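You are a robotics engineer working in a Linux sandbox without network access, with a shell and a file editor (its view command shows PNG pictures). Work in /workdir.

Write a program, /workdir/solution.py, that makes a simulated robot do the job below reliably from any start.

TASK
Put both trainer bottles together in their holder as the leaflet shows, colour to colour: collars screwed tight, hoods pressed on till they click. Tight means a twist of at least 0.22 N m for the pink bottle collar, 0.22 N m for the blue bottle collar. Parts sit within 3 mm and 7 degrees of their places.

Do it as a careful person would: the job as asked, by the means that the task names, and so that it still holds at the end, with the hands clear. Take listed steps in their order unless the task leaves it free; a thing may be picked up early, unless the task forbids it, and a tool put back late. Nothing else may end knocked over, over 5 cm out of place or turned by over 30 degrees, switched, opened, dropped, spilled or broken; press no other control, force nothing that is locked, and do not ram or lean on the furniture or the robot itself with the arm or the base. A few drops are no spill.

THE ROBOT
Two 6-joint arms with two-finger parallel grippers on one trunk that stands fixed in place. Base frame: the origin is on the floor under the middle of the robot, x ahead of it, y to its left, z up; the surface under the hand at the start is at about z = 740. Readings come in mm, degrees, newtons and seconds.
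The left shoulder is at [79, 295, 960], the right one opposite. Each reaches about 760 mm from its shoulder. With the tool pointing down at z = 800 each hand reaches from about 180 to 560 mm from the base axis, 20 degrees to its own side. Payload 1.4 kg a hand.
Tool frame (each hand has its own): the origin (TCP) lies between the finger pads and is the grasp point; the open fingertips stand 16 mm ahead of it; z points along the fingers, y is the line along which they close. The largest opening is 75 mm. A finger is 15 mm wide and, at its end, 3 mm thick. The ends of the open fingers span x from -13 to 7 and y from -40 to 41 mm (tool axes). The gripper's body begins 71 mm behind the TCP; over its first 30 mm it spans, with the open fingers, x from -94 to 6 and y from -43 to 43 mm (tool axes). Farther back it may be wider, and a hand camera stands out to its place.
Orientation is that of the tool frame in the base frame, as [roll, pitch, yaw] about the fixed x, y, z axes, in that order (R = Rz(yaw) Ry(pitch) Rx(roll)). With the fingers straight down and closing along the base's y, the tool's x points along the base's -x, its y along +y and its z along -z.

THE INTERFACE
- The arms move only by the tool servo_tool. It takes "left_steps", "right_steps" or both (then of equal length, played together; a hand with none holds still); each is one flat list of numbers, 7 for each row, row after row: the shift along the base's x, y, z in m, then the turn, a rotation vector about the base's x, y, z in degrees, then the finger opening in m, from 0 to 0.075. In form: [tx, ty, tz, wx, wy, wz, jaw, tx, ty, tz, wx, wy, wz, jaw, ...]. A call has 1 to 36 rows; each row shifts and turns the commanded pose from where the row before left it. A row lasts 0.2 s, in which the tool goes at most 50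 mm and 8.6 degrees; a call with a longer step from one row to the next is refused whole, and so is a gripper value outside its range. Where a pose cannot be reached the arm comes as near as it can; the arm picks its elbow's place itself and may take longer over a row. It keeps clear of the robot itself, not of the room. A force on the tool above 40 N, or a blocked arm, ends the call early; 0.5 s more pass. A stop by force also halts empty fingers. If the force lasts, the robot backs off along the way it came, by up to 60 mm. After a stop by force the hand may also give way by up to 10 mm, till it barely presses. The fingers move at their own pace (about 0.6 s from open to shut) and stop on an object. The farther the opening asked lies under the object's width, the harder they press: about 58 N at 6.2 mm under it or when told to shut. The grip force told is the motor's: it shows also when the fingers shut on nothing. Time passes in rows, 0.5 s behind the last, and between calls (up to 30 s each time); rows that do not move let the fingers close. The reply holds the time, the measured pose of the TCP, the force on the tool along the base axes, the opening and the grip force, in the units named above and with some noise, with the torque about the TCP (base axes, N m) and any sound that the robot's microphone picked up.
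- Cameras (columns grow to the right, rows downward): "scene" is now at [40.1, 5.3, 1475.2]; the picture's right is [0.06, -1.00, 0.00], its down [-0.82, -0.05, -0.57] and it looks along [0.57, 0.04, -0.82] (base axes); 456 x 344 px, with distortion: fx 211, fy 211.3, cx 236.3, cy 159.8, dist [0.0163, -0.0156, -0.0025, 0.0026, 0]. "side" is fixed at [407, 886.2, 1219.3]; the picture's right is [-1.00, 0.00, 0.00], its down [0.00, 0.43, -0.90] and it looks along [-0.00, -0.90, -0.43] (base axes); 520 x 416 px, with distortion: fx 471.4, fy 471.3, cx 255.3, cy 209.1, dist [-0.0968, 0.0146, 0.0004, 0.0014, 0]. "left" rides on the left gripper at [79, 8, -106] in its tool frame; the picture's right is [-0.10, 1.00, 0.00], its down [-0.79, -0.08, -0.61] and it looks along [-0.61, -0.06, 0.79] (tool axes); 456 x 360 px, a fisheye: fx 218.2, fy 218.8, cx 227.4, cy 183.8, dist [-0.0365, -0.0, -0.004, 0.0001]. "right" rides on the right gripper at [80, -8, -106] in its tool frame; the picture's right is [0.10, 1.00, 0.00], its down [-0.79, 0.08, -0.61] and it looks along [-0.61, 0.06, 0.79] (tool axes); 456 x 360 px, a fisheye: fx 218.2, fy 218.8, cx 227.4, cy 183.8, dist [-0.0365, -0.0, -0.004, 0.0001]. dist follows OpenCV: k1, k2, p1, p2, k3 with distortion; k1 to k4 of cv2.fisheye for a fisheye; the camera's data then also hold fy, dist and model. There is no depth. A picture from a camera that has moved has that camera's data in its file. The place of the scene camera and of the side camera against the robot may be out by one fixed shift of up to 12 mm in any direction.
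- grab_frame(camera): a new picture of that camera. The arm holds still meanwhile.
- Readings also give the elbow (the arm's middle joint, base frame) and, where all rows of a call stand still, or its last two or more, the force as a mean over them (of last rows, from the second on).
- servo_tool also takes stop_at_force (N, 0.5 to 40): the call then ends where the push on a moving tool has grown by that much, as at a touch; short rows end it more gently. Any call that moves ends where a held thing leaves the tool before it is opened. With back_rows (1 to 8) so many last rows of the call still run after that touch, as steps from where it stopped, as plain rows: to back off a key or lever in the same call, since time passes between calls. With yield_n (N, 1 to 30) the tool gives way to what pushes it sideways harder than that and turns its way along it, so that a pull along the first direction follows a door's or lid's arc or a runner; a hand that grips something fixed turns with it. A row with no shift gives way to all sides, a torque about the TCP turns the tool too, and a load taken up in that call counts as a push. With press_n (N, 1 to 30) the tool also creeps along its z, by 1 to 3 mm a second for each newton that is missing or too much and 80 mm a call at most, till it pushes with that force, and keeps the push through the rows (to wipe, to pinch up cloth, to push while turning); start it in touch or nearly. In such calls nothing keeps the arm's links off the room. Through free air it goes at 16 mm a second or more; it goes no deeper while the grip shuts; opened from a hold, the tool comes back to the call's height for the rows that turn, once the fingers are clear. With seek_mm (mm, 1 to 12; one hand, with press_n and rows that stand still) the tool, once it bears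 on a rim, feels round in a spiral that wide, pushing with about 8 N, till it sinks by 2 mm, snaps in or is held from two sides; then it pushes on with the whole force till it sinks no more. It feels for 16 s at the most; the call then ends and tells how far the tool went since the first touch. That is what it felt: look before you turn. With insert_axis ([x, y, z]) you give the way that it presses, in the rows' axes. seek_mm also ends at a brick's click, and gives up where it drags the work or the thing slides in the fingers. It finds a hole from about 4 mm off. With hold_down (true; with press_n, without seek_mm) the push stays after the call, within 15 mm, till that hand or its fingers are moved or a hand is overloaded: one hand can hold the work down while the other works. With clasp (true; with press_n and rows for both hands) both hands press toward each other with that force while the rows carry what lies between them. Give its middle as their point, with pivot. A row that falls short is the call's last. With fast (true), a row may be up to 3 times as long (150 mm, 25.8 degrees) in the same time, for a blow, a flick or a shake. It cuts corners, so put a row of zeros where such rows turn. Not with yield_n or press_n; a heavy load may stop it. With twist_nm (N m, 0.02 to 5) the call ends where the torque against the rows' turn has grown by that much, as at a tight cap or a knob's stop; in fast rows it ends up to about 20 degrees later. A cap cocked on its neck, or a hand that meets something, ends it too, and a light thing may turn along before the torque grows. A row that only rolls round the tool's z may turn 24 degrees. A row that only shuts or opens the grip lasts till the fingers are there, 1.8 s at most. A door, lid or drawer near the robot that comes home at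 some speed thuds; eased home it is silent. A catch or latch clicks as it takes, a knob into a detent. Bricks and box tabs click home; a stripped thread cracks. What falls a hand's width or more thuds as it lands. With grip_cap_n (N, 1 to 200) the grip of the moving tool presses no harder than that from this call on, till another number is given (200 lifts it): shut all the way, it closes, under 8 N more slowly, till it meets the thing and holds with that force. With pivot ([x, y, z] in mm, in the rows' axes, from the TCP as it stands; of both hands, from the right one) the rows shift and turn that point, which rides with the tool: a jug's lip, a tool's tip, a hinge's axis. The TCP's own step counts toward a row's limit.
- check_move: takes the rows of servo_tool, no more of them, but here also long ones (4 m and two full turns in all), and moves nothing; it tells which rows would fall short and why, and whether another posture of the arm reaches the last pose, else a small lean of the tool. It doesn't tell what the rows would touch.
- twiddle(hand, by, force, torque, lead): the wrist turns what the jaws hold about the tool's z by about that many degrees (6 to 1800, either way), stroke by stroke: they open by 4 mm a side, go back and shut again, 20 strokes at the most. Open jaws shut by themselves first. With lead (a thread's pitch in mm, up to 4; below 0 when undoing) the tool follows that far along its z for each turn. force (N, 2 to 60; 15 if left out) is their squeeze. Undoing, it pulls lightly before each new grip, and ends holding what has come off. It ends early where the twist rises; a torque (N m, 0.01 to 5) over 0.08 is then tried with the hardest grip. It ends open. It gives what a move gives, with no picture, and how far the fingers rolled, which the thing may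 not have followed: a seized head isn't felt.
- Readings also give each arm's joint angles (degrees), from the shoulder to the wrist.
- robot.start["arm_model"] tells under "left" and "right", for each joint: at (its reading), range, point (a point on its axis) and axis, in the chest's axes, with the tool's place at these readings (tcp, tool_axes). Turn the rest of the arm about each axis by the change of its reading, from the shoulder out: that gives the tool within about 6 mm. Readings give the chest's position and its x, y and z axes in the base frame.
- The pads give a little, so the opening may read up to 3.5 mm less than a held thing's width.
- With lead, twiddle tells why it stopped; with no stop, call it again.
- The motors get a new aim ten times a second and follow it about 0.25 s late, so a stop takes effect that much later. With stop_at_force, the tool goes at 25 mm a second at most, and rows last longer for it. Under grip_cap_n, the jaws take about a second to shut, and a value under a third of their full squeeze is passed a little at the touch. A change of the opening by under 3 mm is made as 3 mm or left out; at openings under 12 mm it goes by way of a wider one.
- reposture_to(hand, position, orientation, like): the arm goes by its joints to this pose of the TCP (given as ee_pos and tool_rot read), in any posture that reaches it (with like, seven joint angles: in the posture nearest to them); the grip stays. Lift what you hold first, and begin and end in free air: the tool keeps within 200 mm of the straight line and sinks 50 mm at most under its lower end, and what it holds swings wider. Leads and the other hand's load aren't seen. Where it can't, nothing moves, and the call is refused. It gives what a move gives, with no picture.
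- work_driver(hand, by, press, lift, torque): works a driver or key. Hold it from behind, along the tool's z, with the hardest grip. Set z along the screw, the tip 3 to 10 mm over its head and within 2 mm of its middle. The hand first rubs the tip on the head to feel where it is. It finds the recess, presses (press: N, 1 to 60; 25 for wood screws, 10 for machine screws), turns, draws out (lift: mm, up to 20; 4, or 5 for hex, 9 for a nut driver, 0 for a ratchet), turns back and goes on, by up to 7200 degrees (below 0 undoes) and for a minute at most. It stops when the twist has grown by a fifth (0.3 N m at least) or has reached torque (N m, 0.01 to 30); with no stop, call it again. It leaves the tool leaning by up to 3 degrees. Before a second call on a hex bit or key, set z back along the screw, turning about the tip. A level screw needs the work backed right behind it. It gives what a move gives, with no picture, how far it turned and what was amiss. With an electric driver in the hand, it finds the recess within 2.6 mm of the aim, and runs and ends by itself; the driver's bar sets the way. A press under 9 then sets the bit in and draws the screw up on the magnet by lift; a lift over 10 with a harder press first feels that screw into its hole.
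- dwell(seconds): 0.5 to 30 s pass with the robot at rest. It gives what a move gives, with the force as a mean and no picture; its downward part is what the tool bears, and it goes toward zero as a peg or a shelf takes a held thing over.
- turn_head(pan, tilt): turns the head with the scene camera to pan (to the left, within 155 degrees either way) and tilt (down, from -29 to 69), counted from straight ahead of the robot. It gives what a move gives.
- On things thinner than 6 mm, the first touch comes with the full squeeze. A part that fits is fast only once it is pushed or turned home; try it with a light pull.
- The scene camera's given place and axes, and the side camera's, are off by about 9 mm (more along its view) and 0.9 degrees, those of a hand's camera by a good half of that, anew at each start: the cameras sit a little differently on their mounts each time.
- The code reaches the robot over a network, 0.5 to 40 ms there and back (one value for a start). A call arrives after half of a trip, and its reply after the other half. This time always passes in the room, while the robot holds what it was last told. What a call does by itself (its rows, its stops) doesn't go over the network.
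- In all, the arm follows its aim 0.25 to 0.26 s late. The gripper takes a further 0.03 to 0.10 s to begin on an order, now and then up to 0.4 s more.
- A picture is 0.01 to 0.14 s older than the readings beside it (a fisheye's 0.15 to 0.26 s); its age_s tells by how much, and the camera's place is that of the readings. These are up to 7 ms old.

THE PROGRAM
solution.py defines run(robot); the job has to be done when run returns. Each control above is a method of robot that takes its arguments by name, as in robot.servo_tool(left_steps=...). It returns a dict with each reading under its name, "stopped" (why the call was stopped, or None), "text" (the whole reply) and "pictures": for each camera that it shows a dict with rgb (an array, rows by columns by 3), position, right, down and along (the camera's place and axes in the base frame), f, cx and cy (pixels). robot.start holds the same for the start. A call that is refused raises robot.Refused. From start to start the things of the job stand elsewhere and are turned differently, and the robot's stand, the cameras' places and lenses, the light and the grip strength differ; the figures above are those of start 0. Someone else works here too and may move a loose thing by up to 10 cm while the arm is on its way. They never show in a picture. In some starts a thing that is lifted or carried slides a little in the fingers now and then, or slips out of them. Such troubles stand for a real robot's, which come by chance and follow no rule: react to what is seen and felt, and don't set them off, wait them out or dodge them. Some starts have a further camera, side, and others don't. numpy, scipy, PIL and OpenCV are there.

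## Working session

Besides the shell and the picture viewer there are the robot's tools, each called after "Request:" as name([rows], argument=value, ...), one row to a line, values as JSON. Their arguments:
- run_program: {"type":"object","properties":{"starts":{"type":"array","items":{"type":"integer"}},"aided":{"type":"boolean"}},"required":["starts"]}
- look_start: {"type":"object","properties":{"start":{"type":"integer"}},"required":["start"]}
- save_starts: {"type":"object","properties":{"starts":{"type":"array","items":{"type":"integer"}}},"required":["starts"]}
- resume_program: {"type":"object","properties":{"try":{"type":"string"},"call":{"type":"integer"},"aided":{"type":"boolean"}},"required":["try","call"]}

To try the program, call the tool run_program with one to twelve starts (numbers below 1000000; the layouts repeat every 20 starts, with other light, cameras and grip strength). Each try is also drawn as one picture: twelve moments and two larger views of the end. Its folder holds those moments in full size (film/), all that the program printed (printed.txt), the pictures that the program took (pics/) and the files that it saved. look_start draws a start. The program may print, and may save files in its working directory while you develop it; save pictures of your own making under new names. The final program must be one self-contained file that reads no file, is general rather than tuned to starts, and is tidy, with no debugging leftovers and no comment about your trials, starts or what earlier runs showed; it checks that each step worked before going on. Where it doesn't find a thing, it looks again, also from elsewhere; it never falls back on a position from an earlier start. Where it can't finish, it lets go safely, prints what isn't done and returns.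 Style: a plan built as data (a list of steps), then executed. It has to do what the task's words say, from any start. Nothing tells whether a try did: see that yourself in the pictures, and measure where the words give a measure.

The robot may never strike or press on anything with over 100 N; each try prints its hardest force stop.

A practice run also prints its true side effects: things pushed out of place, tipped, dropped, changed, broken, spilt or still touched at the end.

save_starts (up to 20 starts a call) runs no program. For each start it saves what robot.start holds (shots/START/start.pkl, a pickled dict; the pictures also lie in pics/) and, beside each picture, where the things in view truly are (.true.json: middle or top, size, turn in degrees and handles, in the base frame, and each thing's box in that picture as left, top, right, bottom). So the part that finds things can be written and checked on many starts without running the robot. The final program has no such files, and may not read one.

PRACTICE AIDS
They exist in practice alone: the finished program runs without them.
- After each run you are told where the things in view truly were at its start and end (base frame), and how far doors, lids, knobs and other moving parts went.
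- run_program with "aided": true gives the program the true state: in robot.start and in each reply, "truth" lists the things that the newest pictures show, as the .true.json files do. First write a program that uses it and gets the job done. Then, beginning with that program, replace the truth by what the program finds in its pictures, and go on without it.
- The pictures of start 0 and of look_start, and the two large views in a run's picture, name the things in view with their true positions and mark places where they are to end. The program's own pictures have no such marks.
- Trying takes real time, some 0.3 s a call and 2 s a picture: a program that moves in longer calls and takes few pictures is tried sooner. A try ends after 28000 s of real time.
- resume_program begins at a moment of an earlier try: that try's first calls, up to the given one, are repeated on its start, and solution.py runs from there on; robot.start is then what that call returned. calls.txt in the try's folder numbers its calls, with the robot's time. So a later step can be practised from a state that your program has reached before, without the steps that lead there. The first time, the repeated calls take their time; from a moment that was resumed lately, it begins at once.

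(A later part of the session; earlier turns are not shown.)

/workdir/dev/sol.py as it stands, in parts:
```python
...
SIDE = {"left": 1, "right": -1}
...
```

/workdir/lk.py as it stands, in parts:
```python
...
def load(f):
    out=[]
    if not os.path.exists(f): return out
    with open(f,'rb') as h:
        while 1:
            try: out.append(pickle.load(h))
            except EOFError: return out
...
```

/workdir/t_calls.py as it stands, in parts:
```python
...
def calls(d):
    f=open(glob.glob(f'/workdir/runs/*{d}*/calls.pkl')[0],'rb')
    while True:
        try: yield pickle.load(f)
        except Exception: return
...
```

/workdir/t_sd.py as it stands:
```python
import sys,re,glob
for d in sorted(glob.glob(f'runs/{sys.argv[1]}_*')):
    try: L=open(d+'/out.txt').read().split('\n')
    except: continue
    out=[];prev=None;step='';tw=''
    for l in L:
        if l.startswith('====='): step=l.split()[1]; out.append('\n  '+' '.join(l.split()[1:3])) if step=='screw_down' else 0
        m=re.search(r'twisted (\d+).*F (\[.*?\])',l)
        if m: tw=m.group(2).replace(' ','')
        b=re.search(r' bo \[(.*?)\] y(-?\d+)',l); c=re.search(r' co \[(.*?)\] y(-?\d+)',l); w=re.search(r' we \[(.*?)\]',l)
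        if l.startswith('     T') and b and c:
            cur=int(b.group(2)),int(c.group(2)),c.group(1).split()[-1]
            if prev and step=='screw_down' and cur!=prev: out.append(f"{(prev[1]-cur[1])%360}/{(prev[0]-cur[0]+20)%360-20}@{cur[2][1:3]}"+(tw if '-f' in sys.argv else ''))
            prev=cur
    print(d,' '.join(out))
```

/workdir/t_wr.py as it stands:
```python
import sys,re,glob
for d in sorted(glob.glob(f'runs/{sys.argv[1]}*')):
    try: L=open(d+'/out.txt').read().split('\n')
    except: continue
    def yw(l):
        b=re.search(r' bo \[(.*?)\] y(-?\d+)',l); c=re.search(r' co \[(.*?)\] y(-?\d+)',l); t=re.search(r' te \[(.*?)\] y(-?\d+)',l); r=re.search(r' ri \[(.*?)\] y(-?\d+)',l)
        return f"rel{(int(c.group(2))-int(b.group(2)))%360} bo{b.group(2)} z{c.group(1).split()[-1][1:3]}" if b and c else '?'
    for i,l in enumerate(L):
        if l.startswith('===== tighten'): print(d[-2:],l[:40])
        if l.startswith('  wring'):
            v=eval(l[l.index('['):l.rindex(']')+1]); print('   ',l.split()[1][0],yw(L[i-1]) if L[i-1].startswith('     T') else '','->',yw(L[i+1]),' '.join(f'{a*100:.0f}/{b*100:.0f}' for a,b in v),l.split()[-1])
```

```bash
cd /workdir && python3 t_wr.py 015; python3 t_sd.py 015 -f; cat dev/tools.py
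```

```text
73 ===== tighten blue collar call 282 t=358
73 ===== tighten blue collar call 320 t=421
74 ===== tighten pink collar call 260 t=307
    l rel4 bo-83 z57 -> rel5 bo-85 z57 6/6 1/1 22/17 51/42 71/65 True
    l rel5 bo-84 z58 -> rel5 bo-85 z57 9/6 9/9 23/13 48/42 73/61 True
74 ===== tighten pink collar call 372 t=440
    l rel5 bo100 z57 -> rel5 bo100 z57 -4/-1 2/1 11/3 12/2 14/4 9/1 14/5 11/4 15/4 13/8 11/3 11/7 12/9 False
    l rel5 bo100 z57 -> rel5 bo100 z57 -2/-0 9/6 18/13 24/17 21/19 22/17 13/6 16/8 14/8 14/8 11/7 11/5 17/8 False
    l rel5 bo100 z58 -> rel5 bo100 z58 -3/3 4/-1 15/2 13/8 11/4 13/4 15/6 12/6 17/8 11/8 12/7 11/8 14/13 False
    l rel5 bo100 z58 -> rel5 bo100 z58 3/3 4/-1 10/8 15/9 13/9 14/6 12/2 12/5 11/10 14/10 13/11 18/7 12/7 False
    l rel5 bo100 z58 -> rel5 bo100 z58 -3/-5 4/-1 6/2 10/7 15/7 10/7 15/4 13/9 9/7 17/8 8/7 8/7 9/7 False
    l rel5 bo100 z58 -> rel5 bo100 z58 -4/-2 -2/-1 20/12 29/22 29/28 24/20 14/9 8/6 14/8 14/6 14/9 11/9 12/7 False
    l rel5 bo100 z58 -> rel5 bo100 z58 -0/1 9/-1 8/3 11/5 12/5 5/4 16/8 11/8 15/6 13/10 11/4 14/8 9/8 False
    l rel5 bo100 z58 -> rel6 bo100 z58 2/4 4/-1 9/12 11/8 12/9 13/10 13/6 14/11 13/9 11/6 7/4 11/5 12/6 False
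    l rel5 bo100 z58 -> rel6 bo100 z59 0/1 1/5 10/6 8/9 11/3 8/6 9/2 9/6 8/5 11/11 10/6 7/5 12/9 False
    l rel5 bo100 z58 -> rel6 bo100 z60 4/4 8/9 27/16 29/23 21/19 18/8 16/6 10/5 12/3 10/4 9/7 10/8 13/8 False
    l rel6 bo100 z59 -> rel6 bo100 z60 2/2 7/3 11/4 11/4 9/1 10/5 13/5 11/9 13/6 9/11 12/4 12/8 13/-2 False
    l rel6 bo100 z59 -> rel6 bo100 z60 1/2 9/4 9/9 8/7 6/4 10/5 12/9 11/6 8/5 12/3 15/8 15/4 12/3 False
75 ===== tighten blue collar call 327 t=388
    r rel237 bo18 z58 -> rel237 bo17 z57 -5/-10 -5/2 26/20 28/25 52/46 True
    r rel237 bo17 z57 -> rel233 bo14 z58 3/3 0/4 29/23 30/29 37/36 42/38 31/34 34/33 42/39 48/47 True
75 ===== tighten blue collar call 438 t=520
75 ===== tighten blue collar call 493 t=593
75 ===== tighten blue collar call 522 t=630
76 ===== tighten pink collar call 275 t=315
    r rel186 bo99 z58 -> rel187 bo97 z58 6/0 -11/-13 15/9 41/35 70/68 True
    r rel187 bo98 z58 -> rel187 bo97 z58 9/8 6/3 22/18 48/44 True
76 ===== tighten pink collar call 387 t=443
76 ===== tighten pink collar call 428 t=499
    r rel187 bo-85 z58 -> rel186 bo-85 z57 4/0 6/-0 15/0 10/5 12/5 9/8 11/10 6/8 11/8 12/10 13/4 16/1 11/8 False
    r rel186 bo-85 z57 -> rel187 bo-86 z57 1/5 5/-0 9/9 11/11 13/8 7/10 12/11 12/5 12/10 14/7 12/9 12/8 15/7 False
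    r rel187 bo-86 z57 -> rel187 bo-86 z57 3/1 5/-5 7/6 13/4 14/10 12/8 11/9 10/7 10/6 11/10 10/3 9/8 12/13 False
    r rel187 bo-86 z57 -> rel187 bo-86 z57 5/4 1/3 13/6 17/14 17/15 16/11 13/10 13/6 13/3 14/9 11/13 7/10 13/7 False
    r rel187 bo-86 z57 -> rel187 bo-86 z58 1/3 6/4 10/7 12/7 12/8 13/8 12/11 14/12 9/6 14/4 11/7 10/7 14/10 False
    r rel187 bo-86 z58 -> rel187 bo-86 z58 5/3 9/1 10/7 14/5 14/9 12/9 12/11 14/5 14/7 10/8 12/7 17/8 12/7 False
    r rel187 bo-86 z58 -> rel187 bo-86 z58 3/2 4/1 12/8 12/11 12/7 13/11 12/5 14/9 14/14 9/11 15/4 8/8 10/9 False
    r rel187 bo-86 z58 -> rel187 bo-86 z58 1/3 3/-3 20/4 20/16 20/18 19/14 13/9 9/12 15/7 12/12 13/5 10/14 13/8 False
    r rel187 bo-86 z58 -> rel187 bo-86 z58 -1/1 7/-3 14/7 14/7 10/6 7/5 12/8 12/9 18/11 10/7 16/6 14/6 12/10 False
    r rel187 bo-86 z57 -> rel187 bo-86 z58 8/5 1/-5 11/6 13/8 15/6 15/10 10/12 15/10 13/8 11/8 12/8 14/7 8/6 False
78 ===== tighten pink collar call 327 t=381
78 ===== tighten pink collar call 367 t=435
78 ===== tighten pink collar call 422 t=515
79 ===== tighten blue collar call 273 t=329
80 ===== tighten pink collar call 282 t=326
80 ===== tighten pink collar call 336 t=398
    r rel130 bo-148 z58 -> rel130 bo-149 z58 3/6 23/23 39/25 46/46 True
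    r rel131 bo-149 z57 -> rel129 bo-149 z58 1/-2 18/35 45/34 54/53 True
80 ===== tighten pink collar call 449 t=526
    r rel130 bo31 z58 -> rel129 bo31 z57 -1/5 4/5 9/11 10/6 11/5 12/6 11/7 13/8 9/11 14/9 13/2 9/7 11/2 False
    r rel129 bo31 z57 -> rel129 bo31 z57 1/4 8/9 11/10 11/10 10/3 13/8 9/10 12/6 10/7 14/6 7/8 10/4 11/8 False
    r rel129 bo31 z57 -> rel123 bo31 z57 -5/-2 6/10 11/5 10/8 9/9 8/3 9/4 13/8 8/12 11/8 10/9 13/11 16/17 False
    r rel123 bo31 z56 -> rel120 bo31 z56 -0/1 3/3 7/8 12/6 11/9 9/7 10/5 8/7 9/9 8/3 13/8 8/0 10/7 False
    r rel121 bo30 z57 -> rel119 bo31 z56 -6/-2 6/4 11/5 12/8 11/6 6/4 11/5 11/4 9/5 9/3 10/5 10/4 11/5 False
    r rel120 bo30 z57 -> rel119 bo30 z56 1/5 7/8 3/1 6/11 11/4 12/9 12/4 10/7 13/8 8/5 11/8 12/4 10/6 False
    r rel118 bo30 z56 -> rel115 bo30 z56 -2/1 9/11 9/4 15/14 9/5 11/2 9/6 10/2 7/7 12/8 15/5 12/6 11/11 False
    r rel114 bo30 z56 -> rel102 bo30 z56 3/-4 5/3 11/6 12/8 13/8 12/10 15/9 14/10 12/9 11/5 13/7 16/8 12/9 False
81 ===== tighten blue collar call 449 t=489
81 ===== tighten blue collar call 473 t=515
81 ===== tighten blue collar call 517 t=573
runs/015_start72 
runs/015_start73 
  screw_down blue 149/3@62[0.1,-0.4,9.8] 150/3@61[-0.8,-1.2,10.1] 149/2@59[-1.0,-1.3,12.7] 150/2@58[-1.8,-0.5,9.9] 148/12@57[-2.7,1.0,9.9] 149/84@57[0.1,-1.6,7.2] 150/145@57[0.3,-2.1,8.8]
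runs/015_start74 
  screw_down pink 149/5@61[0.7,-1.8,7.6] 150/5@60[-0.7,1.4,5.3] 149/4@59[-1.5,1.4,6.6] 148/3@58[-0.7,-0.9,9.5] 149/15@57[-1.9,1.5,6.0] 149/109@57[-0.1,-0.7,8.1]
runs/015_start75 
  screw_down blue 149/145@63[2.2,-1.9,2.3] 150/95@62[2.4,-2.4,2.6] 149/85@62[1.3,-2.0,3.3] 151/67@61[1.6,-2.1,2.6] 150/27@60[-0.6,0.7,4.2] 150/50@59[-0.9,0.7,3.8] 150/4@58[0.6,-0.3,10.1] 151/66@58[0.5,-0.7,4.4] 149/98@57[1.1,-2.1,5.4]
runs/015_start76 
  screw_down pink 150/11@61[-2.5,0.9,4.2] 148/3@60[-3.1,0.9,4.7] 150/3@59[-2.7,1.9,4.8] 148/4@58[-3.5,1.6,6.0] 148/40@57[-2.9,1.4,5.1] 149/109@57[-3.5,1.3,3.7]
runs/015_start77 
  screw_down blue 149/61@62[0.2,1.3,5.2] 149/76@62[-0.5,0.2,1.5] 149/103@61[-2.8,-1.1,0.7] 150/105@61[1.7,1.5,3.8] 149/143@61[-3.2,-0.7,0.6] 149/144@61[-0.5,-0.2,0.6] 149/149@61[1.0,1.0,0.5] 150/142@61[-1.2,-0.4,0.5] 150/150@61[1.3,2.3,1.1] 
  screw_down blue 147/146@61[-0.9,-0.9,-1.2] 149/149@61[-1.0,1.1,-1.2] 149/149@61[0.7,0.5,-0.7] 149/149@61[-0.6,0.8,-1.0] 149/149@61[2.1,1.5,-0.2] 149/149@61[-3.1,-2.8,-1.5] 149/149@61[-0.7,0.0,-0.7] 149/149@61[1.8,1.7,-0.8] 149/149@61[2.1,1.6,-0.5] 
  screw_down blue 149/149@61[-0.8,0.4,-1.6] 149/149@61[-0.8,0.5,-2.9] 148/149@61[1.3,1.0,-0.6] 150/149@61[1.8,1.4,-1.3] 149/149@61[0.5,0.4,-1.5] 148/148@61[-0.2,0.4,0.6] 149/149@61[2.5,2.4,-0.7]
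runs/015_start78 
  screw_down pink 151/5@62[-3.2,-0.8,3.5] 151/5@60[0.6,0.1,4.7] 151/3@59[-3.8,-2.0,5.9] 150/3@58[-3.1,-0.4,8.0] 151/28@57[-3.4,-1.6,4.1] 150/76@57[-3.2,-0.5,7.1] 151/149@57[-2.4,-0.2,4.8]
runs/015_start79 
  screw_down blue 150/39@62[1.9,1.6,5.1] 149/2@61[2.0,1.1,8.0] 149/3@60[2.1,0.9,8.1] 149/2@58[0.7,-1.6,7.7] 149/61@58[0.6,-0.2,9.4] 148/98@58[0.6,-0.9,8.1] 148/148@58[1.6,-1.4,13.3]
runs/015_start80 
  screw_down pink 149/7@61[-2.7,0.3,3.4] 150/2@60[-3.4,0.7,4.4] 149/63@59[-4.0,0.8,1.9] 150/4@58[-2.9,0.5,3.9] 149/68@58[-3.4,1.8,2.6] 149/93@57[-3.3,2.0,2.9] 150/144@57[-2.9,1.1,3.3]
runs/015_start81 
  screw_down blue 119/2@62[-4.4,-3.2,2.8] 120/2@61[0.5,-0.1,4.2] 119/55@60[-3.2,-3.7,1.0] 120/57@60[-1.3,-1.4,1.8] 120/10@59[-2.7,-3.8,1.4] 120/56@58[-3.2,-3.6,0.6] 120/43@58[-3.2,-3.5,2.9] 120/103@58[-3.0,-2.6,2.5]
runs/015_start82 
  screw_down pink 140/92@63[1.4,3.2,3.3] 139/80@63[-2.6,-3.4,2.7] 140/110@63[-1.2,-1.1,2.3] 139/53@62[-0.8,0.1,2.7] 
  screw_down pink 139/61@61[-2.7,-3.2,3.7] 
  screw_down pink
runs/015_start83 
import sys,pickle,time; sys.path.insert(0,'/workdir/dev')
from sol import *
np.set_printoptions(precision=1,suppress=True,linewidth=190)
def truth_poses(T):
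    """{(colour,kind):[poses]} from a truth list"""
    out={}
    for t in T:
        n=t['name']; c=np.array(t['centre'],float); z=t['foot_top_z']; R=rz(np.radians(t['yaw'])); col='pink' if 'pink' in n else 'blue'; f=np.r_[c[:2],z[0]]
        def add(col,k,p): out.setdefault((col,k),[]).append(Pose(R,p))
        if 'holder' in n: add('pink','well',f-R[:,0]*65); add('blue','well',f+R[:,0]*65)
        elif 'collar' in n: add(col,'collar',c-UP*12.5)
        elif 'hood' in n: add(col,'hood',c-UP*22)
        elif 'wide teat' in n: add('pink','teat',c-UP*20); add('blue','teat',c-UP*20)
        elif 'straw' in n: add('pink','straw',c-UP*49); add('blue','straw',c-UP*49)
        elif 'ring' in n: add(col,'ring',c+UP*26)
        elif 'trainer bottle' in n and 'leaf' not in n: add(col,'bottle',c-UP*56)
    return out
def errors(w,T):
    tp=truth_poses(T); out={}
    for k,p in w.parts.items():
        if p.place is not None and k in tp:
            t=min(tp[k],key=lambda t:norm(t.p-p.pose.p)); out[k]=np.r_[p.pose.p-t.p,np.degrees(wrap(p.pose.yaw-t.yaw,np.pi)) if k[1]=='ring' else p.pose.lean]
    return out
def overlay(w,shot,sc=3,view=None):
    view=view or w.view(shot); im=cv2.resize(shot.rgb[:,:,::-1],None,fx=sc,fy=sc,interpolation=cv2.INTER_CUBIC)
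    for p in w.known():
        pose=p.pose; o=view.visible(p,pose,w.blockers(view,p,pose))
        if len(o[0])<3: continue
        U,n,_=view.trace(pose,o); off,s=view.edges(p.paint,U,n,o[2],2)
        for u,m,d,k in zip(U,n,off,s):
            a=tuple(np.round((u+.5)*sc-.5).astype(int)); cv2.circle(im,a,1,(0,0,0) if k>.1 else (0,255,255),-1)
            if k>.1 and abs(d)>.6: cv2.line(im,a,tuple(np.round((u+m*d+.5)*sc-.5).astype(int)),(0,0,255),1)
    return im[::-1,::-1]
def grid(ims,cols,path='/workdir/v/a.png'):
    H=max(i.shape[0] for i in ims);W=max(i.shape[1] for i in ims); rows=(len(ims)+cols-1)//cols; o=np.zeros((rows*H,cols*W,3),np.uint8)
    for k,i in enumerate(ims): o[k//cols*H:k//cols*H+i.shape[0],k%cols*W:k%cols*W+i.shape[1]]=i
    cv2.imwrite(path,o)
```

```bash
cd /workdir && python3 t_seat.py 015_start75 015_start80 015_start74 015_start76 | cut -c1-140; sed -n 262,298p runs/015_start75/out.txt | cut -c1-260
```

```text
runs/015_start74 pink total 879.0 final z 856.51..856.43
      196  -879 (864.0, 851.0, 877.0, 1, 59.0, 36.0, 15.0, [861.0, 902.0], [775.0, 873.0])
      202  -752 (863.0, 850.0, 875.0, 0, 59.0, 36.0, 15.0, [861.0, 901.0], [775.0, 872.0])
      216  -608 (861.0, 849.0, 874.0, 0, 58.0, 35.0, 15.0, [861.0, 901.0], [775.0, 872.0])
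      225  -463 (860.0, 848.0, 873.0, 0, 60.0, 36.0, 15.0, [861.0, 901.0], [775.0, 872.0])
      234  -318 (859.0, 847.0, 872.0, 0, 59.0, 35.0, 15.0, [861.0, 901.0], [775.0, 872.0])
      242  -173 (858.0, 845.0, 870.0, 0, 59.0, 35.0, 15.0, [861.0, 901.0], [775.0, 872.0])
      250   -39 (857.0, 845.0, 870.0, 0, 57.0, 35.0, 15.0, [861.0, 901.0], [775.0, 872.0])
      259     1 (857.0, 845.0, 870.0, 0, 52.0, 33.0, 13.0, [861.0, 901.0], [775.0, 872.0])
      366    -1 (857.0, 845.0, 870.0, 0, 53.0, 34.0, 13.0, [861.0, 901.0], [775.0, 872.0])
runs/015_start75 blue total 859.0 final z 857.36..856.92
      231  -859 (864.0, 851.0, 877.0, 1, 7.0, 26.0, 47.0, [861.0, 902.0], [775.0, 873.0])
      238  -729 (863.0, 850.0, 875.0, 0, 7.0, 26.0, 48.0, [861.0, 901.0], [775.0, 872.0])
      251  -725 (863.0, 850.0, 875.0, 0, 8.0, 26.0, 48.0, [861.0, 901.0], [775.0, 872.0])
      260  -670 (862.0, 850.0, 875.0, 0, 7.0, 26.0, 48.0, [861.0, 901.0], [775.0, 872.0])
      270  -606 (862.0, 849.0, 874.0, 0, 7.0, 26.0, 48.0, [861.0, 901.0], [775.0, 872.0])
      279  -522 (861.0, 848.0, 873.0, 0, 6.0, 25.0, 47.0, [861.0, 901.0], [775.0, 872.0])
      288  -399 (860.0, 847.0, 872.0, 0, 6.0, 24.0, 47.0, [861.0, 901.0], [775.0, 872.0])
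      297  -299 (859.0, 847.0, 872.0, 0, 7.0, 25.0, 48.0, [861.0, 901.0], [775.0, 872.0])
      307  -153 (858.0, 845.0, 870.0, 0, 7.0, 26.0, 48.0, [861.0, 901.0], [775.0, 872.0])
      316   -68 (858.0, 845.0, 870.0, 0, 6.0, 25.0, 48.0, [861.0, 901.0], [775.0, 872.0])
      326   -17 (857.0, 845.0, 870.0, 0, 3.0, 24.0, 46.0, [861.0, 901.0], [775.0, 872.0])
      377   -13 (857.0, 845.0, 870.0, 0, 1.0, 23.0, 47.0, [861.0, 901.0], [775.0, 872.0])
      454     1 (857.0, 845.0, 870.0, 0, 359.0, 22.0, 45.0, [861.0, 901.0], [775.0, 872.0])
runs/015_start76 pink total 857.0 final z 857.50..856.62
      208  -857 (864.0, 851.0, 876.0, 0, 220.0, 205.0, 169.0, [861.0, 901.0], [775.0, 873.0])
      214  -725 (863.0, 850.0, 875.0, 0, 220.0, 205.0, 168.0, [861.0, 901.0], [775.0, 872.0])
      227  -586 (861.0, 849.0, 874.0, 0, 220.0, 205.0, 169.0, [861.0, 901.0], [775.0, 872.0])
      236  -441 (860.0, 848.0, 873.0, 0, 220.0, 205.0, 169.0, [861.0, 901.0], [775.0, 872.0])
      245  -294 (859.0, 847.0, 872.0, 0, 218.0, 203.0, 169.0, [861.0, 901.0], [775.0, 872.0])
      256  -150 (858.0, 845.0, 870.0, 0, 218.0, 203.0, 169.0, [861.0, 901.0], [775.0, 872.0])
      265   -42 (857.0, 845.0, 870.0, 0, 216.0, 203.0, 168.0, [861.0, 901.0], [775.0, 872.0])
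      274    -2 (857.0, 845.0, 870.0, 0, 215.0, 202.0, 168.0, [861.0, 901.0], [775.0, 872.0])
      286     1 (857.0, 845.0, 870.0, 0, 214.0, 202.0, 167.0, [861.0, 901.0], [775.0, 872.0])
runs/015_start80 pink total 829.0 final z 857.27..856.50
      204  -829 (864.0, 851.0, 877.0, 0, 187.0, 182.0, 230.0, [861.0, 902.0], [775.0, 873.0])
      210  -694 (863.0, 850.0, 875.0, 0, 187.0, 182.0, 230.0, [861.0, 901.0], [775.0, 872.0])
      223  -552 (861.0, 849.0, 874.0, 0, 186.0, 181.0, 230.0, [861.0, 901.0], [775.0, 872.0])
      233  -404 (860.0, 848.0, 873.0, 0, 186.0, 181.0, 229.0, [861.0, 901.0], [775.0, 872.0])
      242  -318 (859.0, 847.0, 872.0, 0, 186.0, 181.0, 229.0, [861.0, 901.0], [775.0, 872.0])
      253  -172 (858.0, 846.0, 871.0, 0, 186.0, 181.0, 229.0, [861.0, 901.0], [775.0, 872.0])
      262   -91 (858.0, 845.0, 870.0, 0, 185.0, 181.0, 229.0, [861.0, 901.0], [775.0, 872.0])
      272   -35 (857.0, 845.0, 870.0, 0, 184.0, 180.0, 229.0, [861.0, 901.0], [775.0, 872.0])
      281   -29 (857.0, 845.0, 870.0, 0, 184.0, 181.0, 229.0, [861.0, 901.0], [775.0, 872.0])
      390   -27 (857.0, 845.0, 870.0, 0, 182.0, 178.0, 229.0, [861.0, 901.0], [775.0, 872.0])
      540   -21 (857.0, 844.0, 869.0, 0, 176.0, 175.0, 230.0, [860.0, 900.0], [774.0, 872.0])
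      567   -19 (857.0, 845.0, 870.0, 0, 176.0, 176.0, 230.0, [861.0, 901.0], [774.0, 872.0])
      644     0 (856.0, 844.0, 869.0, 0, 171.0, 175.0, 231.0, [860.0, 900.0], [773.0, 871.0])
===== tighten blue collar call 327 t=388.5 cpu=36
  handles 64.2
     T  we [338.2  -4.5 754. ] y-176 t0 bo [338.  -4. 804.] y18 t0 ri [339.  -5. 812.] y64 t0 te [338.  -4. 881.] y21 t0 co [338.  -4. 857.] y-105 t0
  look 334 l pwe9 pbo5 bwe8 bbo3 bri9 bte9 bco9 bho10 
  look 337 l pwe8 pbo4 bwe6 bbo6 bri9 bte8 bco9 bho10 
  look 339 l pwe8 pbo1 bwe5 bbo2 bri10 bte6 bco10 bho10 
   fingers left 0 36 n341 z 809.4 lag [-3.4  0.7  0.6] [ 0.8 -0.2  0. ] F [-0.9, 1.7, 0.9] T [0.04, -0.01, 0.02] w 52.8 g 32.2
  look 343 r pwe9 pbo9 bwe8 bbo8 bri9 bte8 bco7 
  look 345 r pwe10 pbo9 bwe9 bbo8 bri9 bte7 bco8 
  look 347 r pwe10 pbo9 bwe9 bbo8 bri9 bte7 bco9 
   fingers right 0 36 n348 z 865.3 lag [-3.   1.3  0.3] [ 0.4 -0.2  0.4] F [-0.1, 0.2, 0.2] T [-0.01, 0.03, -0.05] w 50.8 g 30.7
     T  bo [339.  -5. 804.] y18 t0 ri [339.  -5. 813.] y64 t0 te [339.  -5. 881.] y21 t0 co [339.  -5. 858.] y-105 t0
  wring right [(-0.05, -0.1), (-0.05, 0.02), (0.26, 0.2), (0.28, 0.25), (0.52, 0.46)] True
     T  bo [338.  -4. 804.] y17 t1 ri [338.  -4. 812.] y63 t1 te [338.  -3. 880.] y20 t1 co [338.  -4. 857.] y-106 t1
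   fingers right 68.5 None n356 z 864.9 lag [-1.4  0.4 -0.7] [ 0.2 -0.   0. ] F [-1.1, -1.4, 0.2] T [0.04, -0.04, 0.03] w 68.4 g 0.1
  look 358 r pwe10 pbo9 bwe8 bbo9 bri8 bte8 bco8 
   fingers right 0 36 n360 z 864.7 lag [-1.8  2.1  0.7] [ 0.4 -0.4  0.3] F [-2.0, -0.6, -0.3] T [0.04, -0.04, 0.04] w 50.8 g 30.7
     T  bo [339.  -4. 804.] y17 t1 ri [339.  -5. 812.] y64 t1 te [339.  -3. 881.] y21 t1 co [339.  -4. 857.] y-106 t1
  wring right [(0.03, 0.03), (0.0, 0.04), (0.29, 0.23), (0.3, 0.29), (0.37, 0.36), (0.42, 0.38), (0.31, 0.34), (0.34, 0.33), (0.42, 0.39), (0.48, 0.47)] True
     T  bo [338.  -4. 805.] y14 t3 ri [338.  -4. 814.] y60 t3 te [339.   1. 882.] y15 t3 co [339.  -1. 858.] y-113 t3
   fingers right 68.5 None n373 z 864.8 lag [-1.1  1.3 -0.2] [-0.1 -0.3 -0.1] F [0.2, 1.0, 1.2] T [0.02, -0.01, 0.04] w 68.0 g 0.1
   fingers left 70 None n374 z 810.1 lag [-2.8  0.3 -0.1] [1.4 0.  0.3] F [-0.3, 0.7, 0.9] T [-0.02, 0.0, -0.02] w 70.4 g 0.1
     T  we [337.2  -6.7 754. ] y-175 t0 bo [337.  -7. 804.] y14 t0 ri [337.  -8. 812.] y61 t0 st [337.  -7. 824.] y37 t0 te [337.  -7. 881.] y15 t0 co [337.  -7. 857.] y-113 t0
#### state tighten_blue_collar call 376 t=450.4
===== align blue ring call 376 t=450.4 cpu=40
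  handles 60.4
     T  we [337.2  -6.7 754. ] y-175 t0 bo [337.  -7. 804.] y14 t0 ri [337.  -8. 812.] y61 t0 te [337.  -7. 881.] y15 t0 co [337.  -7. 857.] y-113 t0
  look 381 l pwe9 pbo6 bwe8 bbo7 bri9 bte8 bco8 
  look 383 l pwe8 pbo5 bwe8 bbo8 bri9 bte9 bco8 
  look 385 l pwe9 pbo6 bwe9 bbo9 bri10 bte9 bco8 
   fingers left 0 36 n387 z 868.3 lag [-2.1 -0.6  2.3] [-0.6 -0.5  0.4] F [0.6, -0.6, 0.6] T [0.02, 0.0, 0.0] w 50.4 g 31.6
   twisted 56 n388 z 866.5 lag [-1.6 -0.2 -0.1] [-0.5 -0.1 -0.5] F [-2.2, 1.0, 3.2] T [-0.08, 0.05, 0.05] w 50.4 g 31.8
   fingers left 68.5 None n390 z 866.3 lag [-0.9 -0.2  0.3] [-0.7  0.1 -0.1] F [-0.9, 1.8, 0.5] T [-0.01, -0.02, 0.03] w 68.4 g 0.0
  handles 3.9
     T  we [337.2  -6.7 754. ] y-175 t0 bo [338.  -6. 804.] y-41 t0 ri [338.  -7. 812.] y4 t0 te [338.  -6. 881.] y-41 t0 co [338.  -6. 857.] y-168 t0
     T  we [337.2  -6.7 754. ] y-175 t0 bo [338.  -6. 804.] y-41 t0 ri [338.  -7. 812.] y4 t0 st [338.  -7. 824.] y-18 t0 te [338.  -6. 881.] y-41 t0 co [338.  -6. 857.] y-168 t0
#### state align_blue_ring call 392 t=472.4
```

```bash
cd /workdir && for d in runs/0*; do echo $d $(stat -c '%y' $d/start.pkl 2>/dev/null | cut -c12-19) $(stat -c '%y' $d/out.txt 2>/dev/null| cut -c12-19) $(grep -o 't=[0-9.]*' $d/out.txt 2>/dev/null | tail -1); done | tail -45
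```

```text
runs/007_start26 10:47:30
runs/007_start27 10:46:14
runs/007_start28 10:47:21
runs/007_start31 10:44:53
runs/007_start32 10:47:23
runs/007_start33 10:46:15
runs/007_start36 10:44:51
runs/007_start37 10:46:05
runs/007_start38 10:44:52
runs/008_start42 10:58:20 11:19:46 t=215.3
runs/008_start44 10:56:46 12:11:13 t=667.1
runs/008_start47 10:56:48 11:02:20 t=49.1
runs/008_start50 10:58:12 11:12:31 t=142.4
runs/008_start53 10:56:52 11:02:05 t=50.5
runs/008_start56 10:56:51 11:45:44 t=441.7
runs/009_start44 12:56:03
runs/010_start44 12:59:07 13:14:38
runs/011_start44 13:40:16 13:44:39 t=
runs/012_start44 13:52:14 14:20:50 t=595.6
runs/013_start60 14:51:19 15:06:17 t=213.0
runs/013_start61 14:52:27 15:08:54 t=223.3
runs/013_start62 14:52:28 16:59:19 t=1120.7
runs/013_start63 14:51:17 15:17:56 t=358.8
runs/013_start64 14:51:23 15:01:45 t=115.5
runs/013_start65 14:51:19 15:06:17 t=171.7
runs/013_start66 14:52:30 15:06:38 t=104.2
runs/013_start67 14:50:14 14:57:43 t=89.4
runs/013_start68 14:52:27 15:09:42 t=212.8
runs/013_start69 14:50:14 15:32:32 t=377.7
runs/013_start70 14:50:13 15:06:10 t=212.9
runs/013_start71 14:50:13 14:53:45 t=37.6
runs/014_start60
runs/014_start61
runs/015_start72 18:12:05 18:48:05 t=269.4
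runs/015_start73 18:12:08 19:16:19 t=437.9
runs/015_start74 18:15:13 20:16:29 t=756.9
runs/015_start75 18:17:48 19:41:58 t=630.1
runs/015_start76 18:15:02 20:08:39 t=499.9
runs/015_start77 18:18:05 19:52:04 t=600.5
runs/015_start78 18:18:08 19:24:59 t=530.0
runs/015_start79 18:14:52 19:04:38 t=359.0
runs/015_start80 18:15:09 20:11:12 t=526.0
runs/015_start81 18:18:05 19:30:31 t=586.7
runs/015_start82 18:12:06 19:13:30 t=445.3
runs/015_start83 18:12:06 18:48:42 t=267.6
```

```bash
cd /workdir && cat > t_wf.py <<'EOF'
import sys; sys.path.insert(0,'/workdir'); a=sys.argv[1:]; sys.argv=['x']
from lk import *
C=load(f'runs/{a[0]}/calls.pkl')
for n,name,kw,e in C:
    if int(a[1])<=n<=int(a[2]):
        if name=='grab_frame':
            T=e.get('truth') or []
            col=a[3]
            s=''
            for key in (col+' trainer',col+' bottle collar'):
                t=[t for t in T if key in t['name'] and 'leaf' not in t['name']]
                if t: s+=f" {t[0]['centre']} y{t[0]['yaw']} t{t[0]['tilt']}"
            print(n,'pic',s); continue
        print(n,'/'.join(k[0] for k in kw if 'steps' in k),*[f"| {h[0]} z{e[h+'_ee_pos'][2]:.1f} rot{e[h+'_tool_rot']} F{e[h+'_contact_force']} T{e[h+'_wrist_torque']} w{e[h+'_gripper_width']}" for h in SIDE])
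EOF
python3 t_wf.py 015_start75 347 392 blue | cut -c1-230
```

```text
347 pic  [339.0, -4.0, 804.0] y18.0 t0 [339.0, -5.0, 858.0] y-105.0 t0
348 r | l z815.6 rot[-178.9, -52.0, -110.0] F[-0.7, 0.7, 0.6] T[0.0, -0.03, 0.09] w52.8 | r z862.8 rot[179.8, 48.0, -99.6] F[-0.1, 0.2, 0.2] T[-0.01, 0.03, -0.05] w50.8
349 pic  [339.0, -5.0, 804.0] y18.0 t0 [339.0, -5.0, 858.0] y-105.0 t0
350 r | l z815.4 rot[-179.0, -52.0, -109.7] F[-0.6, 0.5, 1.0] T[-0.01, 0.05, -0.03] w52.8 | r z862.1 rot[179.5, 47.6, -100.0] F[-2.9, -1.7, 2.6] T[-0.03, -0.08, -0.03] w50.8
351 r | l z815.0 rot[-178.8, -51.9, -110.1] F[-0.1, 0.9, 1.0] T[0.09, 0.08, -0.2] w52.8 | r z861.6 rot[179.8, 47.5, -99.9] F[1.3, 0.0, 0.5] T[-0.05, -0.04, 0.25] w50.8
352 r | l z815.0 rot[-178.2, -51.9, -110.8] F[-0.7, 0.7, 1.3] T[0.11, 0.01, -0.26] w52.8 | r z861.7 rot[-179.7, 48.1, -101.3] F[2.0, 1.5, -0.4] T[-0.01, 0.02, 0.27] w50.4
353 r | l z814.8 rot[-177.7, -51.9, -111.5] F[-0.3, 1.7, 1.7] T[0.08, 0.11, -0.47] w52.8 | r z861.6 rot[-179.3, 47.8, -101.9] F[1.6, -0.7, 0.5] T[-0.01, -0.09, 0.51] w50.4
354 pic  [338.0, -4.0, 804.0] y17.0 t1 [338.0, -4.0, 857.0] y-106.0 t1
355 r | l z815.0 rot[-177.9, -51.9, -111.2] F[1.2, 1.9, 0.4] T[-0.04, 0.02, -0.13] w52.8 | r z861.6 rot[-179.6, 47.8, -102.1] F[0.1, -0.9, 4.4] T[-0.04, 0.05, 0.13] w50.4
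356 r | l z815.0 rot[-178.3, -52.0, -110.7] F[0.0, 1.2, 2.0] T[0.12, -0.04, 0.0] w52.8 | r z862.3 rot[-179.3, 47.6, -101.9] F[-1.1, -1.4, 0.2] T[0.04, -0.04, 0.03] w68.4
357 r | l z815.1 rot[-178.3, -52.0, -110.7] F[-0.2, 1.3, 0.8] T[0.07, -0.09, -0.04] w52.8 | r z866.6 rot[179.6, 48.0, -100.5] F[-2.1, -0.2, 0.0] T[0.01, 0.01, -0.01] w68.4
358 pic  [338.0, -4.0, 804.0] y17.0 t1 [339.0, -4.0, 857.0] y-106.0 t1
359 r | l z815.1 rot[-178.3, -52.0, -110.6] F[0.1, 0.6, 3.5] T[0.13, -0.08, 0.0] w52.8 | r z863.1 rot[179.6, 47.9, -99.9] F[-0.3, -0.5, 0.7] T[-0.04, -0.01, -0.03] w68.4
360 r | l z815.2 rot[-178.4, -52.0, -110.5] F[0.7, 0.0, 1.7] T[0.07, 0.02, -0.02] w52.8 | r z862.1 rot[179.4, 47.8, -99.6] F[-2.0, -0.6, -0.3] T[0.04, -0.04, 0.04] w50.8
361 pic  [339.0, -4.0, 804.0] y17.0 t1 [339.0, -4.0, 857.0] y-106.0 t1
362 r | l z815.0 rot[-178.7, -52.0, -110.1] F[1.8, -0.2, 1.9] T[0.16, -0.02, -0.02] w52.8 | r z861.3 rot[179.1, 47.9, -99.8] F[-1.7, -0.5, 2.7] T[-0.11, -0.04, 0.02] w50.8
363 r | l z814.9 rot[-178.5, -52.0, -110.4] F[0.9, 0.3, 1.8] T[0.11, 0.06, -0.22] w52.8 | r z861.1 rot[179.4, 47.9, -99.8] F[1.4, 0.7, 1.1] T[-0.04, -0.02, 0.28] w50.8
364 r | l z814.8 rot[-178.2, -52.0, -110.8] F[1.7, 1.3, 1.4] T[0.04, 0.11, -0.28] w52.8 | r z860.9 rot[179.0, 47.6, -101.8] F[0.8, -0.9, 2.1] T[-0.05, -0.03, 0.29] w50.4
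365 r | l z814.9 rot[-177.6, -52.0, -111.6] F[1.0, 1.0, 0.9] T[0.02, 0.07, -0.35] w52.8 | r z861.0 rot[179.5, 47.8, -102.8] F[-0.3, -2.0, 1.7] T[0.04, -0.06, 0.37] w50.4
366 r | l z815.0 rot[-177.6, -52.0, -111.6] F[1.7, 1.6, 1.5] T[0.09, 0.1, -0.37] w52.8 | r z861.0 rot[179.4, 47.8, -104.5] F[1.6, -0.2, 2.5] T[0.02, -0.07, 0.41] w50.4
367 r | l z816.1 rot[-178.0, -52.3, -111.0] F[3.1, 0.9, 0.4] T[0.16, 0.09, -0.31] w52.4 | r z862.0 rot[178.9, 47.9, -108.0] F[0.1, -0.5, 0.5] T[-0.08, -0.05, 0.31] w50.4
368 r | l z816.0 rot[-177.7, -52.3, -111.3] F[1.8, 1.9, -0.4] T[0.02, 0.0, -0.32] w52.4 | r z861.9 rot[179.2, 48.1, -108.6] F[0.0, -0.6, 3.1] T[0.03, 0.02, 0.34] w50.4
369 r | l z816.2 rot[-177.8, -52.4, -111.1] F[2.6, 2.8, 1.1] T[0.0, 0.14, -0.37] w52.4 | r z862.0 rot[179.0, 48.2, -110.4] F[-0.4, -0.9, 2.8] T[0.0, -0.06, 0.42] w50.4
370 r | l z816.4 rot[-177.1, -52.4, -112.0] F[2.0, 2.4, 0.6] T[0.05, 0.08, -0.45] w52.4 | r z861.9 rot[179.7, 48.1, -111.4] F[0.2, -1.8, 3.4] T[-0.02, 0.02, 0.47] w50.4
371 pic  [338.0, -4.0, 805.0] y14.0 t3 [339.0, -1.0, 858.0] y-113.0 t3
372 r | l z816.5 rot[-177.4, -52.5, -111.6] F[1.4, 1.6, -0.1] T[-0.02, 0.04, -0.24] w52.4 | r z862.5 rot[179.2, 48.1, -111.6] F[0.2, 0.0, 3.2] T[0.04, 0.02, 0.14] w50.0
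373 r | l z816.5 rot[-178.1, -52.5, -110.8] F[2.7, 1.4, 0.7] T[0.08, -0.06, -0.06] w52.4 | r z862.1 rot[179.2, 48.1, -111.7] F[0.2, 1.0, 1.2] T[0.02, -0.01, 0.04] w68.0
374 l | l z816.3 rot[-178.1, -52.5, -110.8] F[-0.3, 0.7, 0.9] T[-0.02, 0.0, -0.02] w70.4 | r z862.0 rot[179.2, 48.0, -111.7] F[1.0, 0.6, 1.7] T[0.0, 0.02, 0.03] w68.0
375 r | l z816.3 rot[-178.1, -52.5, -110.8] F[-1.1, 0.9, 0.6] T[-0.02, 0.0, -0.01] w70.4 | r z903.5 rot[179.3, 48.2, -111.8] F[0.1, -0.8, -1.7] T[-0.01, -0.02, 0.05] w68.0
376 l | l z844.3 rot[-178.7, -51.5, -109.6] F[-0.5, -0.9, -1.5] T[-0.07, 0.01, -0.02] w70.4 | r z903.7 rot[179.3, 48.2, -111.8] F[-0.2, 0.8, -1.2] T[0.02, -0.02, 0.06] w68.0
377 pic  [337.0, -7.0, 804.0] y14.0 t0 [337.0, -7.0, 857.0] y-113.0 t0
378 pic  [337.0, -7.0, 804.0] y14.0 t0 [337.0, -7.0, 857.0] y-113.0 t0
379 r | l z844.6 rot[-178.6, -51.4, -109.7] F[0.2, -0.5, -1.3] T[-0.02, -0.03, 0.03] w70.4 | r z931.5 rot[179.7, 35.1, -155.7] F[0.5, 0.9, 1.0] T[0.02, 0.03, 0.02] w75.2
380 l | l z912.6 rot[-178.0, 12.1, 127.2] F[3.0, -2.6, 1.3] T[0.02, 0.06, -0.01] w67.2 | r z931.3 rot[179.7, 35.1, -155.7] F[0.7, 1.5, 0.3] T[0.01, 0.0, 0.03] w75.2
381 pic  [337.0, -7.0, 804.0] y14.0 t0 [337.0, -7.0, 857.0] y-113.0 t0
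382 l | l z894.5 rot[-178.2, 12.8, 126.9] F[2.5, -1.6, 0.1] T[0.03, 0.01, 0.0] w67.2 | r z931.3 rot[179.7, 35.1, -155.7] F[-0.7, 0.6, 0.1] T[0.03, 0.01, 0.03] w75.2
383 pic  [337.0, -7.0, 804.0] y14.0 t0 [337.0, -7.0, 857.0] y-113.0 t0
384 l | l z872.1 rot[-178.4, 13.0, 126.9] F[-1.4, 2.5, -0.5] T[0.0, -0.01, 0.0] w67.2 | r z931.2 rot[179.7, 35.0, -155.7] F[0.4, 2.0, 0.8] T[0.01, 0.01, 0.03] w75.2
385 pic  [337.0, -7.0, 804.0] y14.0 t0 [337.0, -7.0, 857.0] y-113.0 t0
386 l | l z871.2 rot[-178.4, 13.0, 127.0] F[-3.1, 2.6, 0.1] T[0.02, 0.03, 0.01] w67.2 | r z931.2 rot[179.7, 35.0, -155.7] F[0.2, 0.6, 0.4] T[0.01, 0.04, 0.02] w75.2
387 l | l z870.5 rot[-178.4, 13.1, 127.0] F[0.6, -0.6, 0.6] T[0.02, 0.0, 0.0] w50.4 | r z931.2 rot[179.7, 35.0, -155.6] F[0.6, 0.0, -0.6] T[-0.02, 0.06, 0.02] w75.2
388 l | l z868.4 rot[178.8, 12.6, 70.6] F[-2.2, 1.0, 3.2] T[-0.08, 0.05, 0.05] w50.4 | r z931.2 rot[179.7, 35.0, -155.6] F[0.1, 1.7, 0.2] T[0.03, 0.01, 0.05] w75.2
389 l | l z869.0 rot[179.1, 12.4, 70.7] F[-1.3, 1.0, 3.0] T[0.0, 0.03, 0.0] w50.4 | r z931.2 rot[179.8, 35.0, -155.6] F[-0.3, 1.5, 1.3] T[0.04, -0.02, 0.06] w75.2
390 l | l z868.1 rot[178.9, 11.9, 70.7] F[-0.9, 1.8, 0.5] T[-0.01, -0.02, 0.03] w68.4 | r z931.2 rot[179.8, 35.0, -155.6] F[0.1, 0.8, 0.7] T[-0.01, 0.0, 0.0] w75.2
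391 pic  [338.0, -6.0, 804.0] y-41.0 t0 [338.0, -6.0, 857.0] y-168.0 t0
392 pic  [338.0, -6.0, 804.0] y-41.0 t0 [338.0, -6.0, 857.0] y-168.0 t0
```

```bash
cd /workdir && grep -n -A22 "===== tighten pink collar call 260" runs/015_start74/out.txt | grep -E "fingers" | cut -c1-60; python3 t_wf.py 015_start74 278 305 pink | cut -c1-230
```

```text
203-   fingers left 0 36 n267 z 868.2 lag [ 1.6 -1.6  4.3] [
205-   fingers left 68.5 None n270 z 865.7 lag [ 0.4  0.2 -0
211-   fingers right 0 36 n281 z 813.2 lag [ 0.1 -0.1  1. ] 
215-   fingers left 0 36 n287 z 865.6 lag [-0.3 -1.4  3.5] [
219-   fingers left 68.5 None n295 z 862.5 lag [-0.4 -0.6  2
221-   fingers left 0 36 n300 z 866.5 lag [-0.9 -2.1  3.9] [
278 pic  [307.0, -7.0, 804.0] y-83.0 t0 [307.0, -7.0, 857.0] y-79.0 t0
279 r | l z909.7 rot[-176.4, 48.1, 124.3] F[-0.3, 1.3, 0.4] T[0.02, 0.02, 0.0] w68.8 | r z810.8 rot[179.4, -54.8, 110.0] F[0.5, 0.3, 0.8] T[0.03, 0.0, 0.0] w68.5
280 pic  [307.0, -7.0, 804.0] y-83.0 t0 [307.0, -7.0, 857.0] y-79.0 t0
281 r | l z909.7 rot[-176.4, 48.1, 124.3] F[-0.4, 0.5, 0.6] T[0.04, 0.04, -0.01] w68.8 | r z810.3 rot[179.6, -54.9, 109.5] F[0.6, 0.3, 0.7] T[0.0, -0.02, -0.03] w52.9
282 pic  [306.0, -8.0, 804.0] y-83.0 t0 [306.0, -8.0, 857.0] y-79.0 t0
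283 l | l z891.7 rot[-176.7, 49.4, 123.9] F[0.4, -0.2, 1.5] T[0.04, 0.05, 0.02] w68.8 | r z810.3 rot[179.6, -54.9, 109.5] F[0.0, 0.5, 0.1] T[0.02, -0.03, 0.0] w52.9
284 pic  [306.0, -8.0, 804.0] y-83.0 t0 [306.0, -8.0, 857.0] y-79.0 t0
285 l | l z867.7 rot[-176.7, 49.2, 123.6] F[0.6, 0.0, 1.3] T[0.03, 0.01, 0.01] w68.8 | r z810.3 rot[179.6, -54.9, 109.5] F[0.3, -0.4, 1.2] T[0.01, 0.01, -0.02] w52.9
286 pic  [306.0, -8.0, 804.0] y-83.0 t0 [306.0, -8.0, 857.0] y-79.0 t0
287 l | l z867.5 rot[-176.6, 49.2, 123.7] F[0.1, -0.2, 1.1] T[-0.03, 0.01, 0.06] w50.7 | r z810.2 rot[179.6, -54.9, 109.4] F[-0.4, 0.4, 1.1] T[0.02, -0.05, -0.06] w52.9
288 pic  [306.0, -8.0, 804.0] y-83.0 t0 [306.0, -8.0, 857.0] y-79.0 t0
289 l | l z865.7 rot[-176.6, 49.1, 123.7] F[-0.7, 3.5, 5.9] T[0.12, 0.14, 0.01] w50.7 | r z809.7 rot[179.6, -54.8, 109.4] F[-0.5, -1.8, 0.6] T[-0.03, -0.05, 0.0] w52.9
290 l | l z866.1 rot[-175.9, 49.3, 123.7] F[-1.9, 1.5, 2.9] T[0.02, 0.03, 0.21] w50.7 | r z809.9 rot[-179.8, -54.8, 108.7] F[0.1, -0.5, 0.2] T[0.01, 0.02, -0.17] w52.9
291 l | l z866.3 rot[-175.4, 49.4, 123.5] F[-2.7, 1.0, 4.9] T[0.01, 0.05, 0.49] w50.7 | r z810.2 rot[-179.2, -54.9, 107.8] F[0.4, 0.1, 1.8] T[-0.01, -0.03, -0.42] w52.9
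292 l | l z866.8 rot[-174.6, 49.2, 123.5] F[-4.1, 0.5, 2.7] T[-0.11, 0.03, 0.69] w50.7 | r z810.5 rot[-178.3, -55.0, 106.6] F[0.4, 0.8, 0.4] T[0.0, -0.01, -0.66] w52.9
293 pic  [308.0, -8.0, 804.0] y-85.0 t1 [310.0, -8.0, 857.0] y-80.0 t1
294 l | l z866.2 rot[-174.4, 48.9, 123.9] F[-1.6, 1.8, 4.6] T[0.14, -0.13, 0.17] w50.7 | r z810.4 rot[-178.1, -55.0, 106.4] F[1.4, -0.8, 1.1] T[-0.07, 0.19, -0.14] w52.9
295 l | l z864.4 rot[-174.3, 48.4, 124.0] F[-1.6, 2.0, 0.7] T[-0.02, 0.0, -0.02] w68.8 | r z810.4 rot[-179.7, -55.1, 108.4] F[-0.1, -0.4, 1.4] T[-0.13, -0.03, 0.01] w52.9
296 l | l z867.1 rot[-176.2, 48.3, 124.0] F[2.8, -0.7, -0.7] T[0.03, 0.0, -0.02] w68.8 | r z810.4 rot[-179.7, -55.1, 108.4] F[1.0, -0.9, 0.9] T[-0.12, 0.0, -0.03] w52.9
297 pic  [307.0, -8.0, 804.0] y-84.0 t1 [308.0, -9.0, 858.0] y-79.0 t1
298 l | l z867.9 rot[-176.3, 48.8, 124.2] F[1.0, -0.8, -0.5] T[0.03, 0.0, -0.03] w68.8 | r z810.4 rot[-179.7, -55.1, 108.4] F[1.2, -0.6, -0.1] T[-0.1, 0.03, 0.0] w52.9
299 l | l z868.3 rot[-176.8, 49.2, 123.8] F[2.0, -0.9, 0.4] T[0.05, 0.02, 0.04] w68.8 | r z810.4 rot[-179.7, -55.1, 108.4] F[1.0, -1.3, 1.3] T[-0.11, 0.01, -0.05] w52.9
300 l | l z868.9 rot[-177.0, 49.3, 123.8] F[1.9, -2.1, -0.2] T[0.08, -0.03, 0.1] w51.1 | r z810.5 rot[-179.8, -55.2, 108.6] F[0.6, -0.4, 0.8] T[-0.09, 0.01, -0.06] w52.9
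301 pic  [307.0, -8.0, 804.0] y-84.0 t1 [307.0, -9.0, 858.0] y-79.0 t1
302 l | l z866.9 rot[-177.0, 49.0, 123.8] F[-2.5, 0.8, 5.2] T[0.01, -0.04, 0.07] w51.1 | r z810.1 rot[-179.9, -55.0, 108.6] F[1.6, -1.8, 0.5] T[0.03, 0.1, -0.1] w52.9
303 l | l z867.1 rot[-176.6, 49.1, 123.7] F[-4.1, 4.1, 5.1] T[-0.1, -0.14, 0.21] w51.1 | r z810.2 rot[-179.5, -55.1, 108.0] F[1.7, -1.3, 0.1] T[0.14, 0.1, -0.14] w52.9
304 l | l z867.1 rot[-175.6, 49.1, 123.7] F[-2.9, 1.8, 2.4] T[-0.02, -0.04, 0.46] w51.1 | r z810.3 rot[-178.6, -55.1, 106.9] F[1.8, -1.2, 1.7] T[-0.04, 0.06, -0.43] w52.9
305 l | l z867.3 rot[-175.0, 49.3, 123.4] F[-3.4, 1.5, 3.6] T[-0.1, -0.02, 0.71] w51.1 | r z810.5 rot[-178.0, -55.1, 106.3] F[0.2, -1.2, 0.0] T[0.03, 0.07, -0.61] w52.9
```

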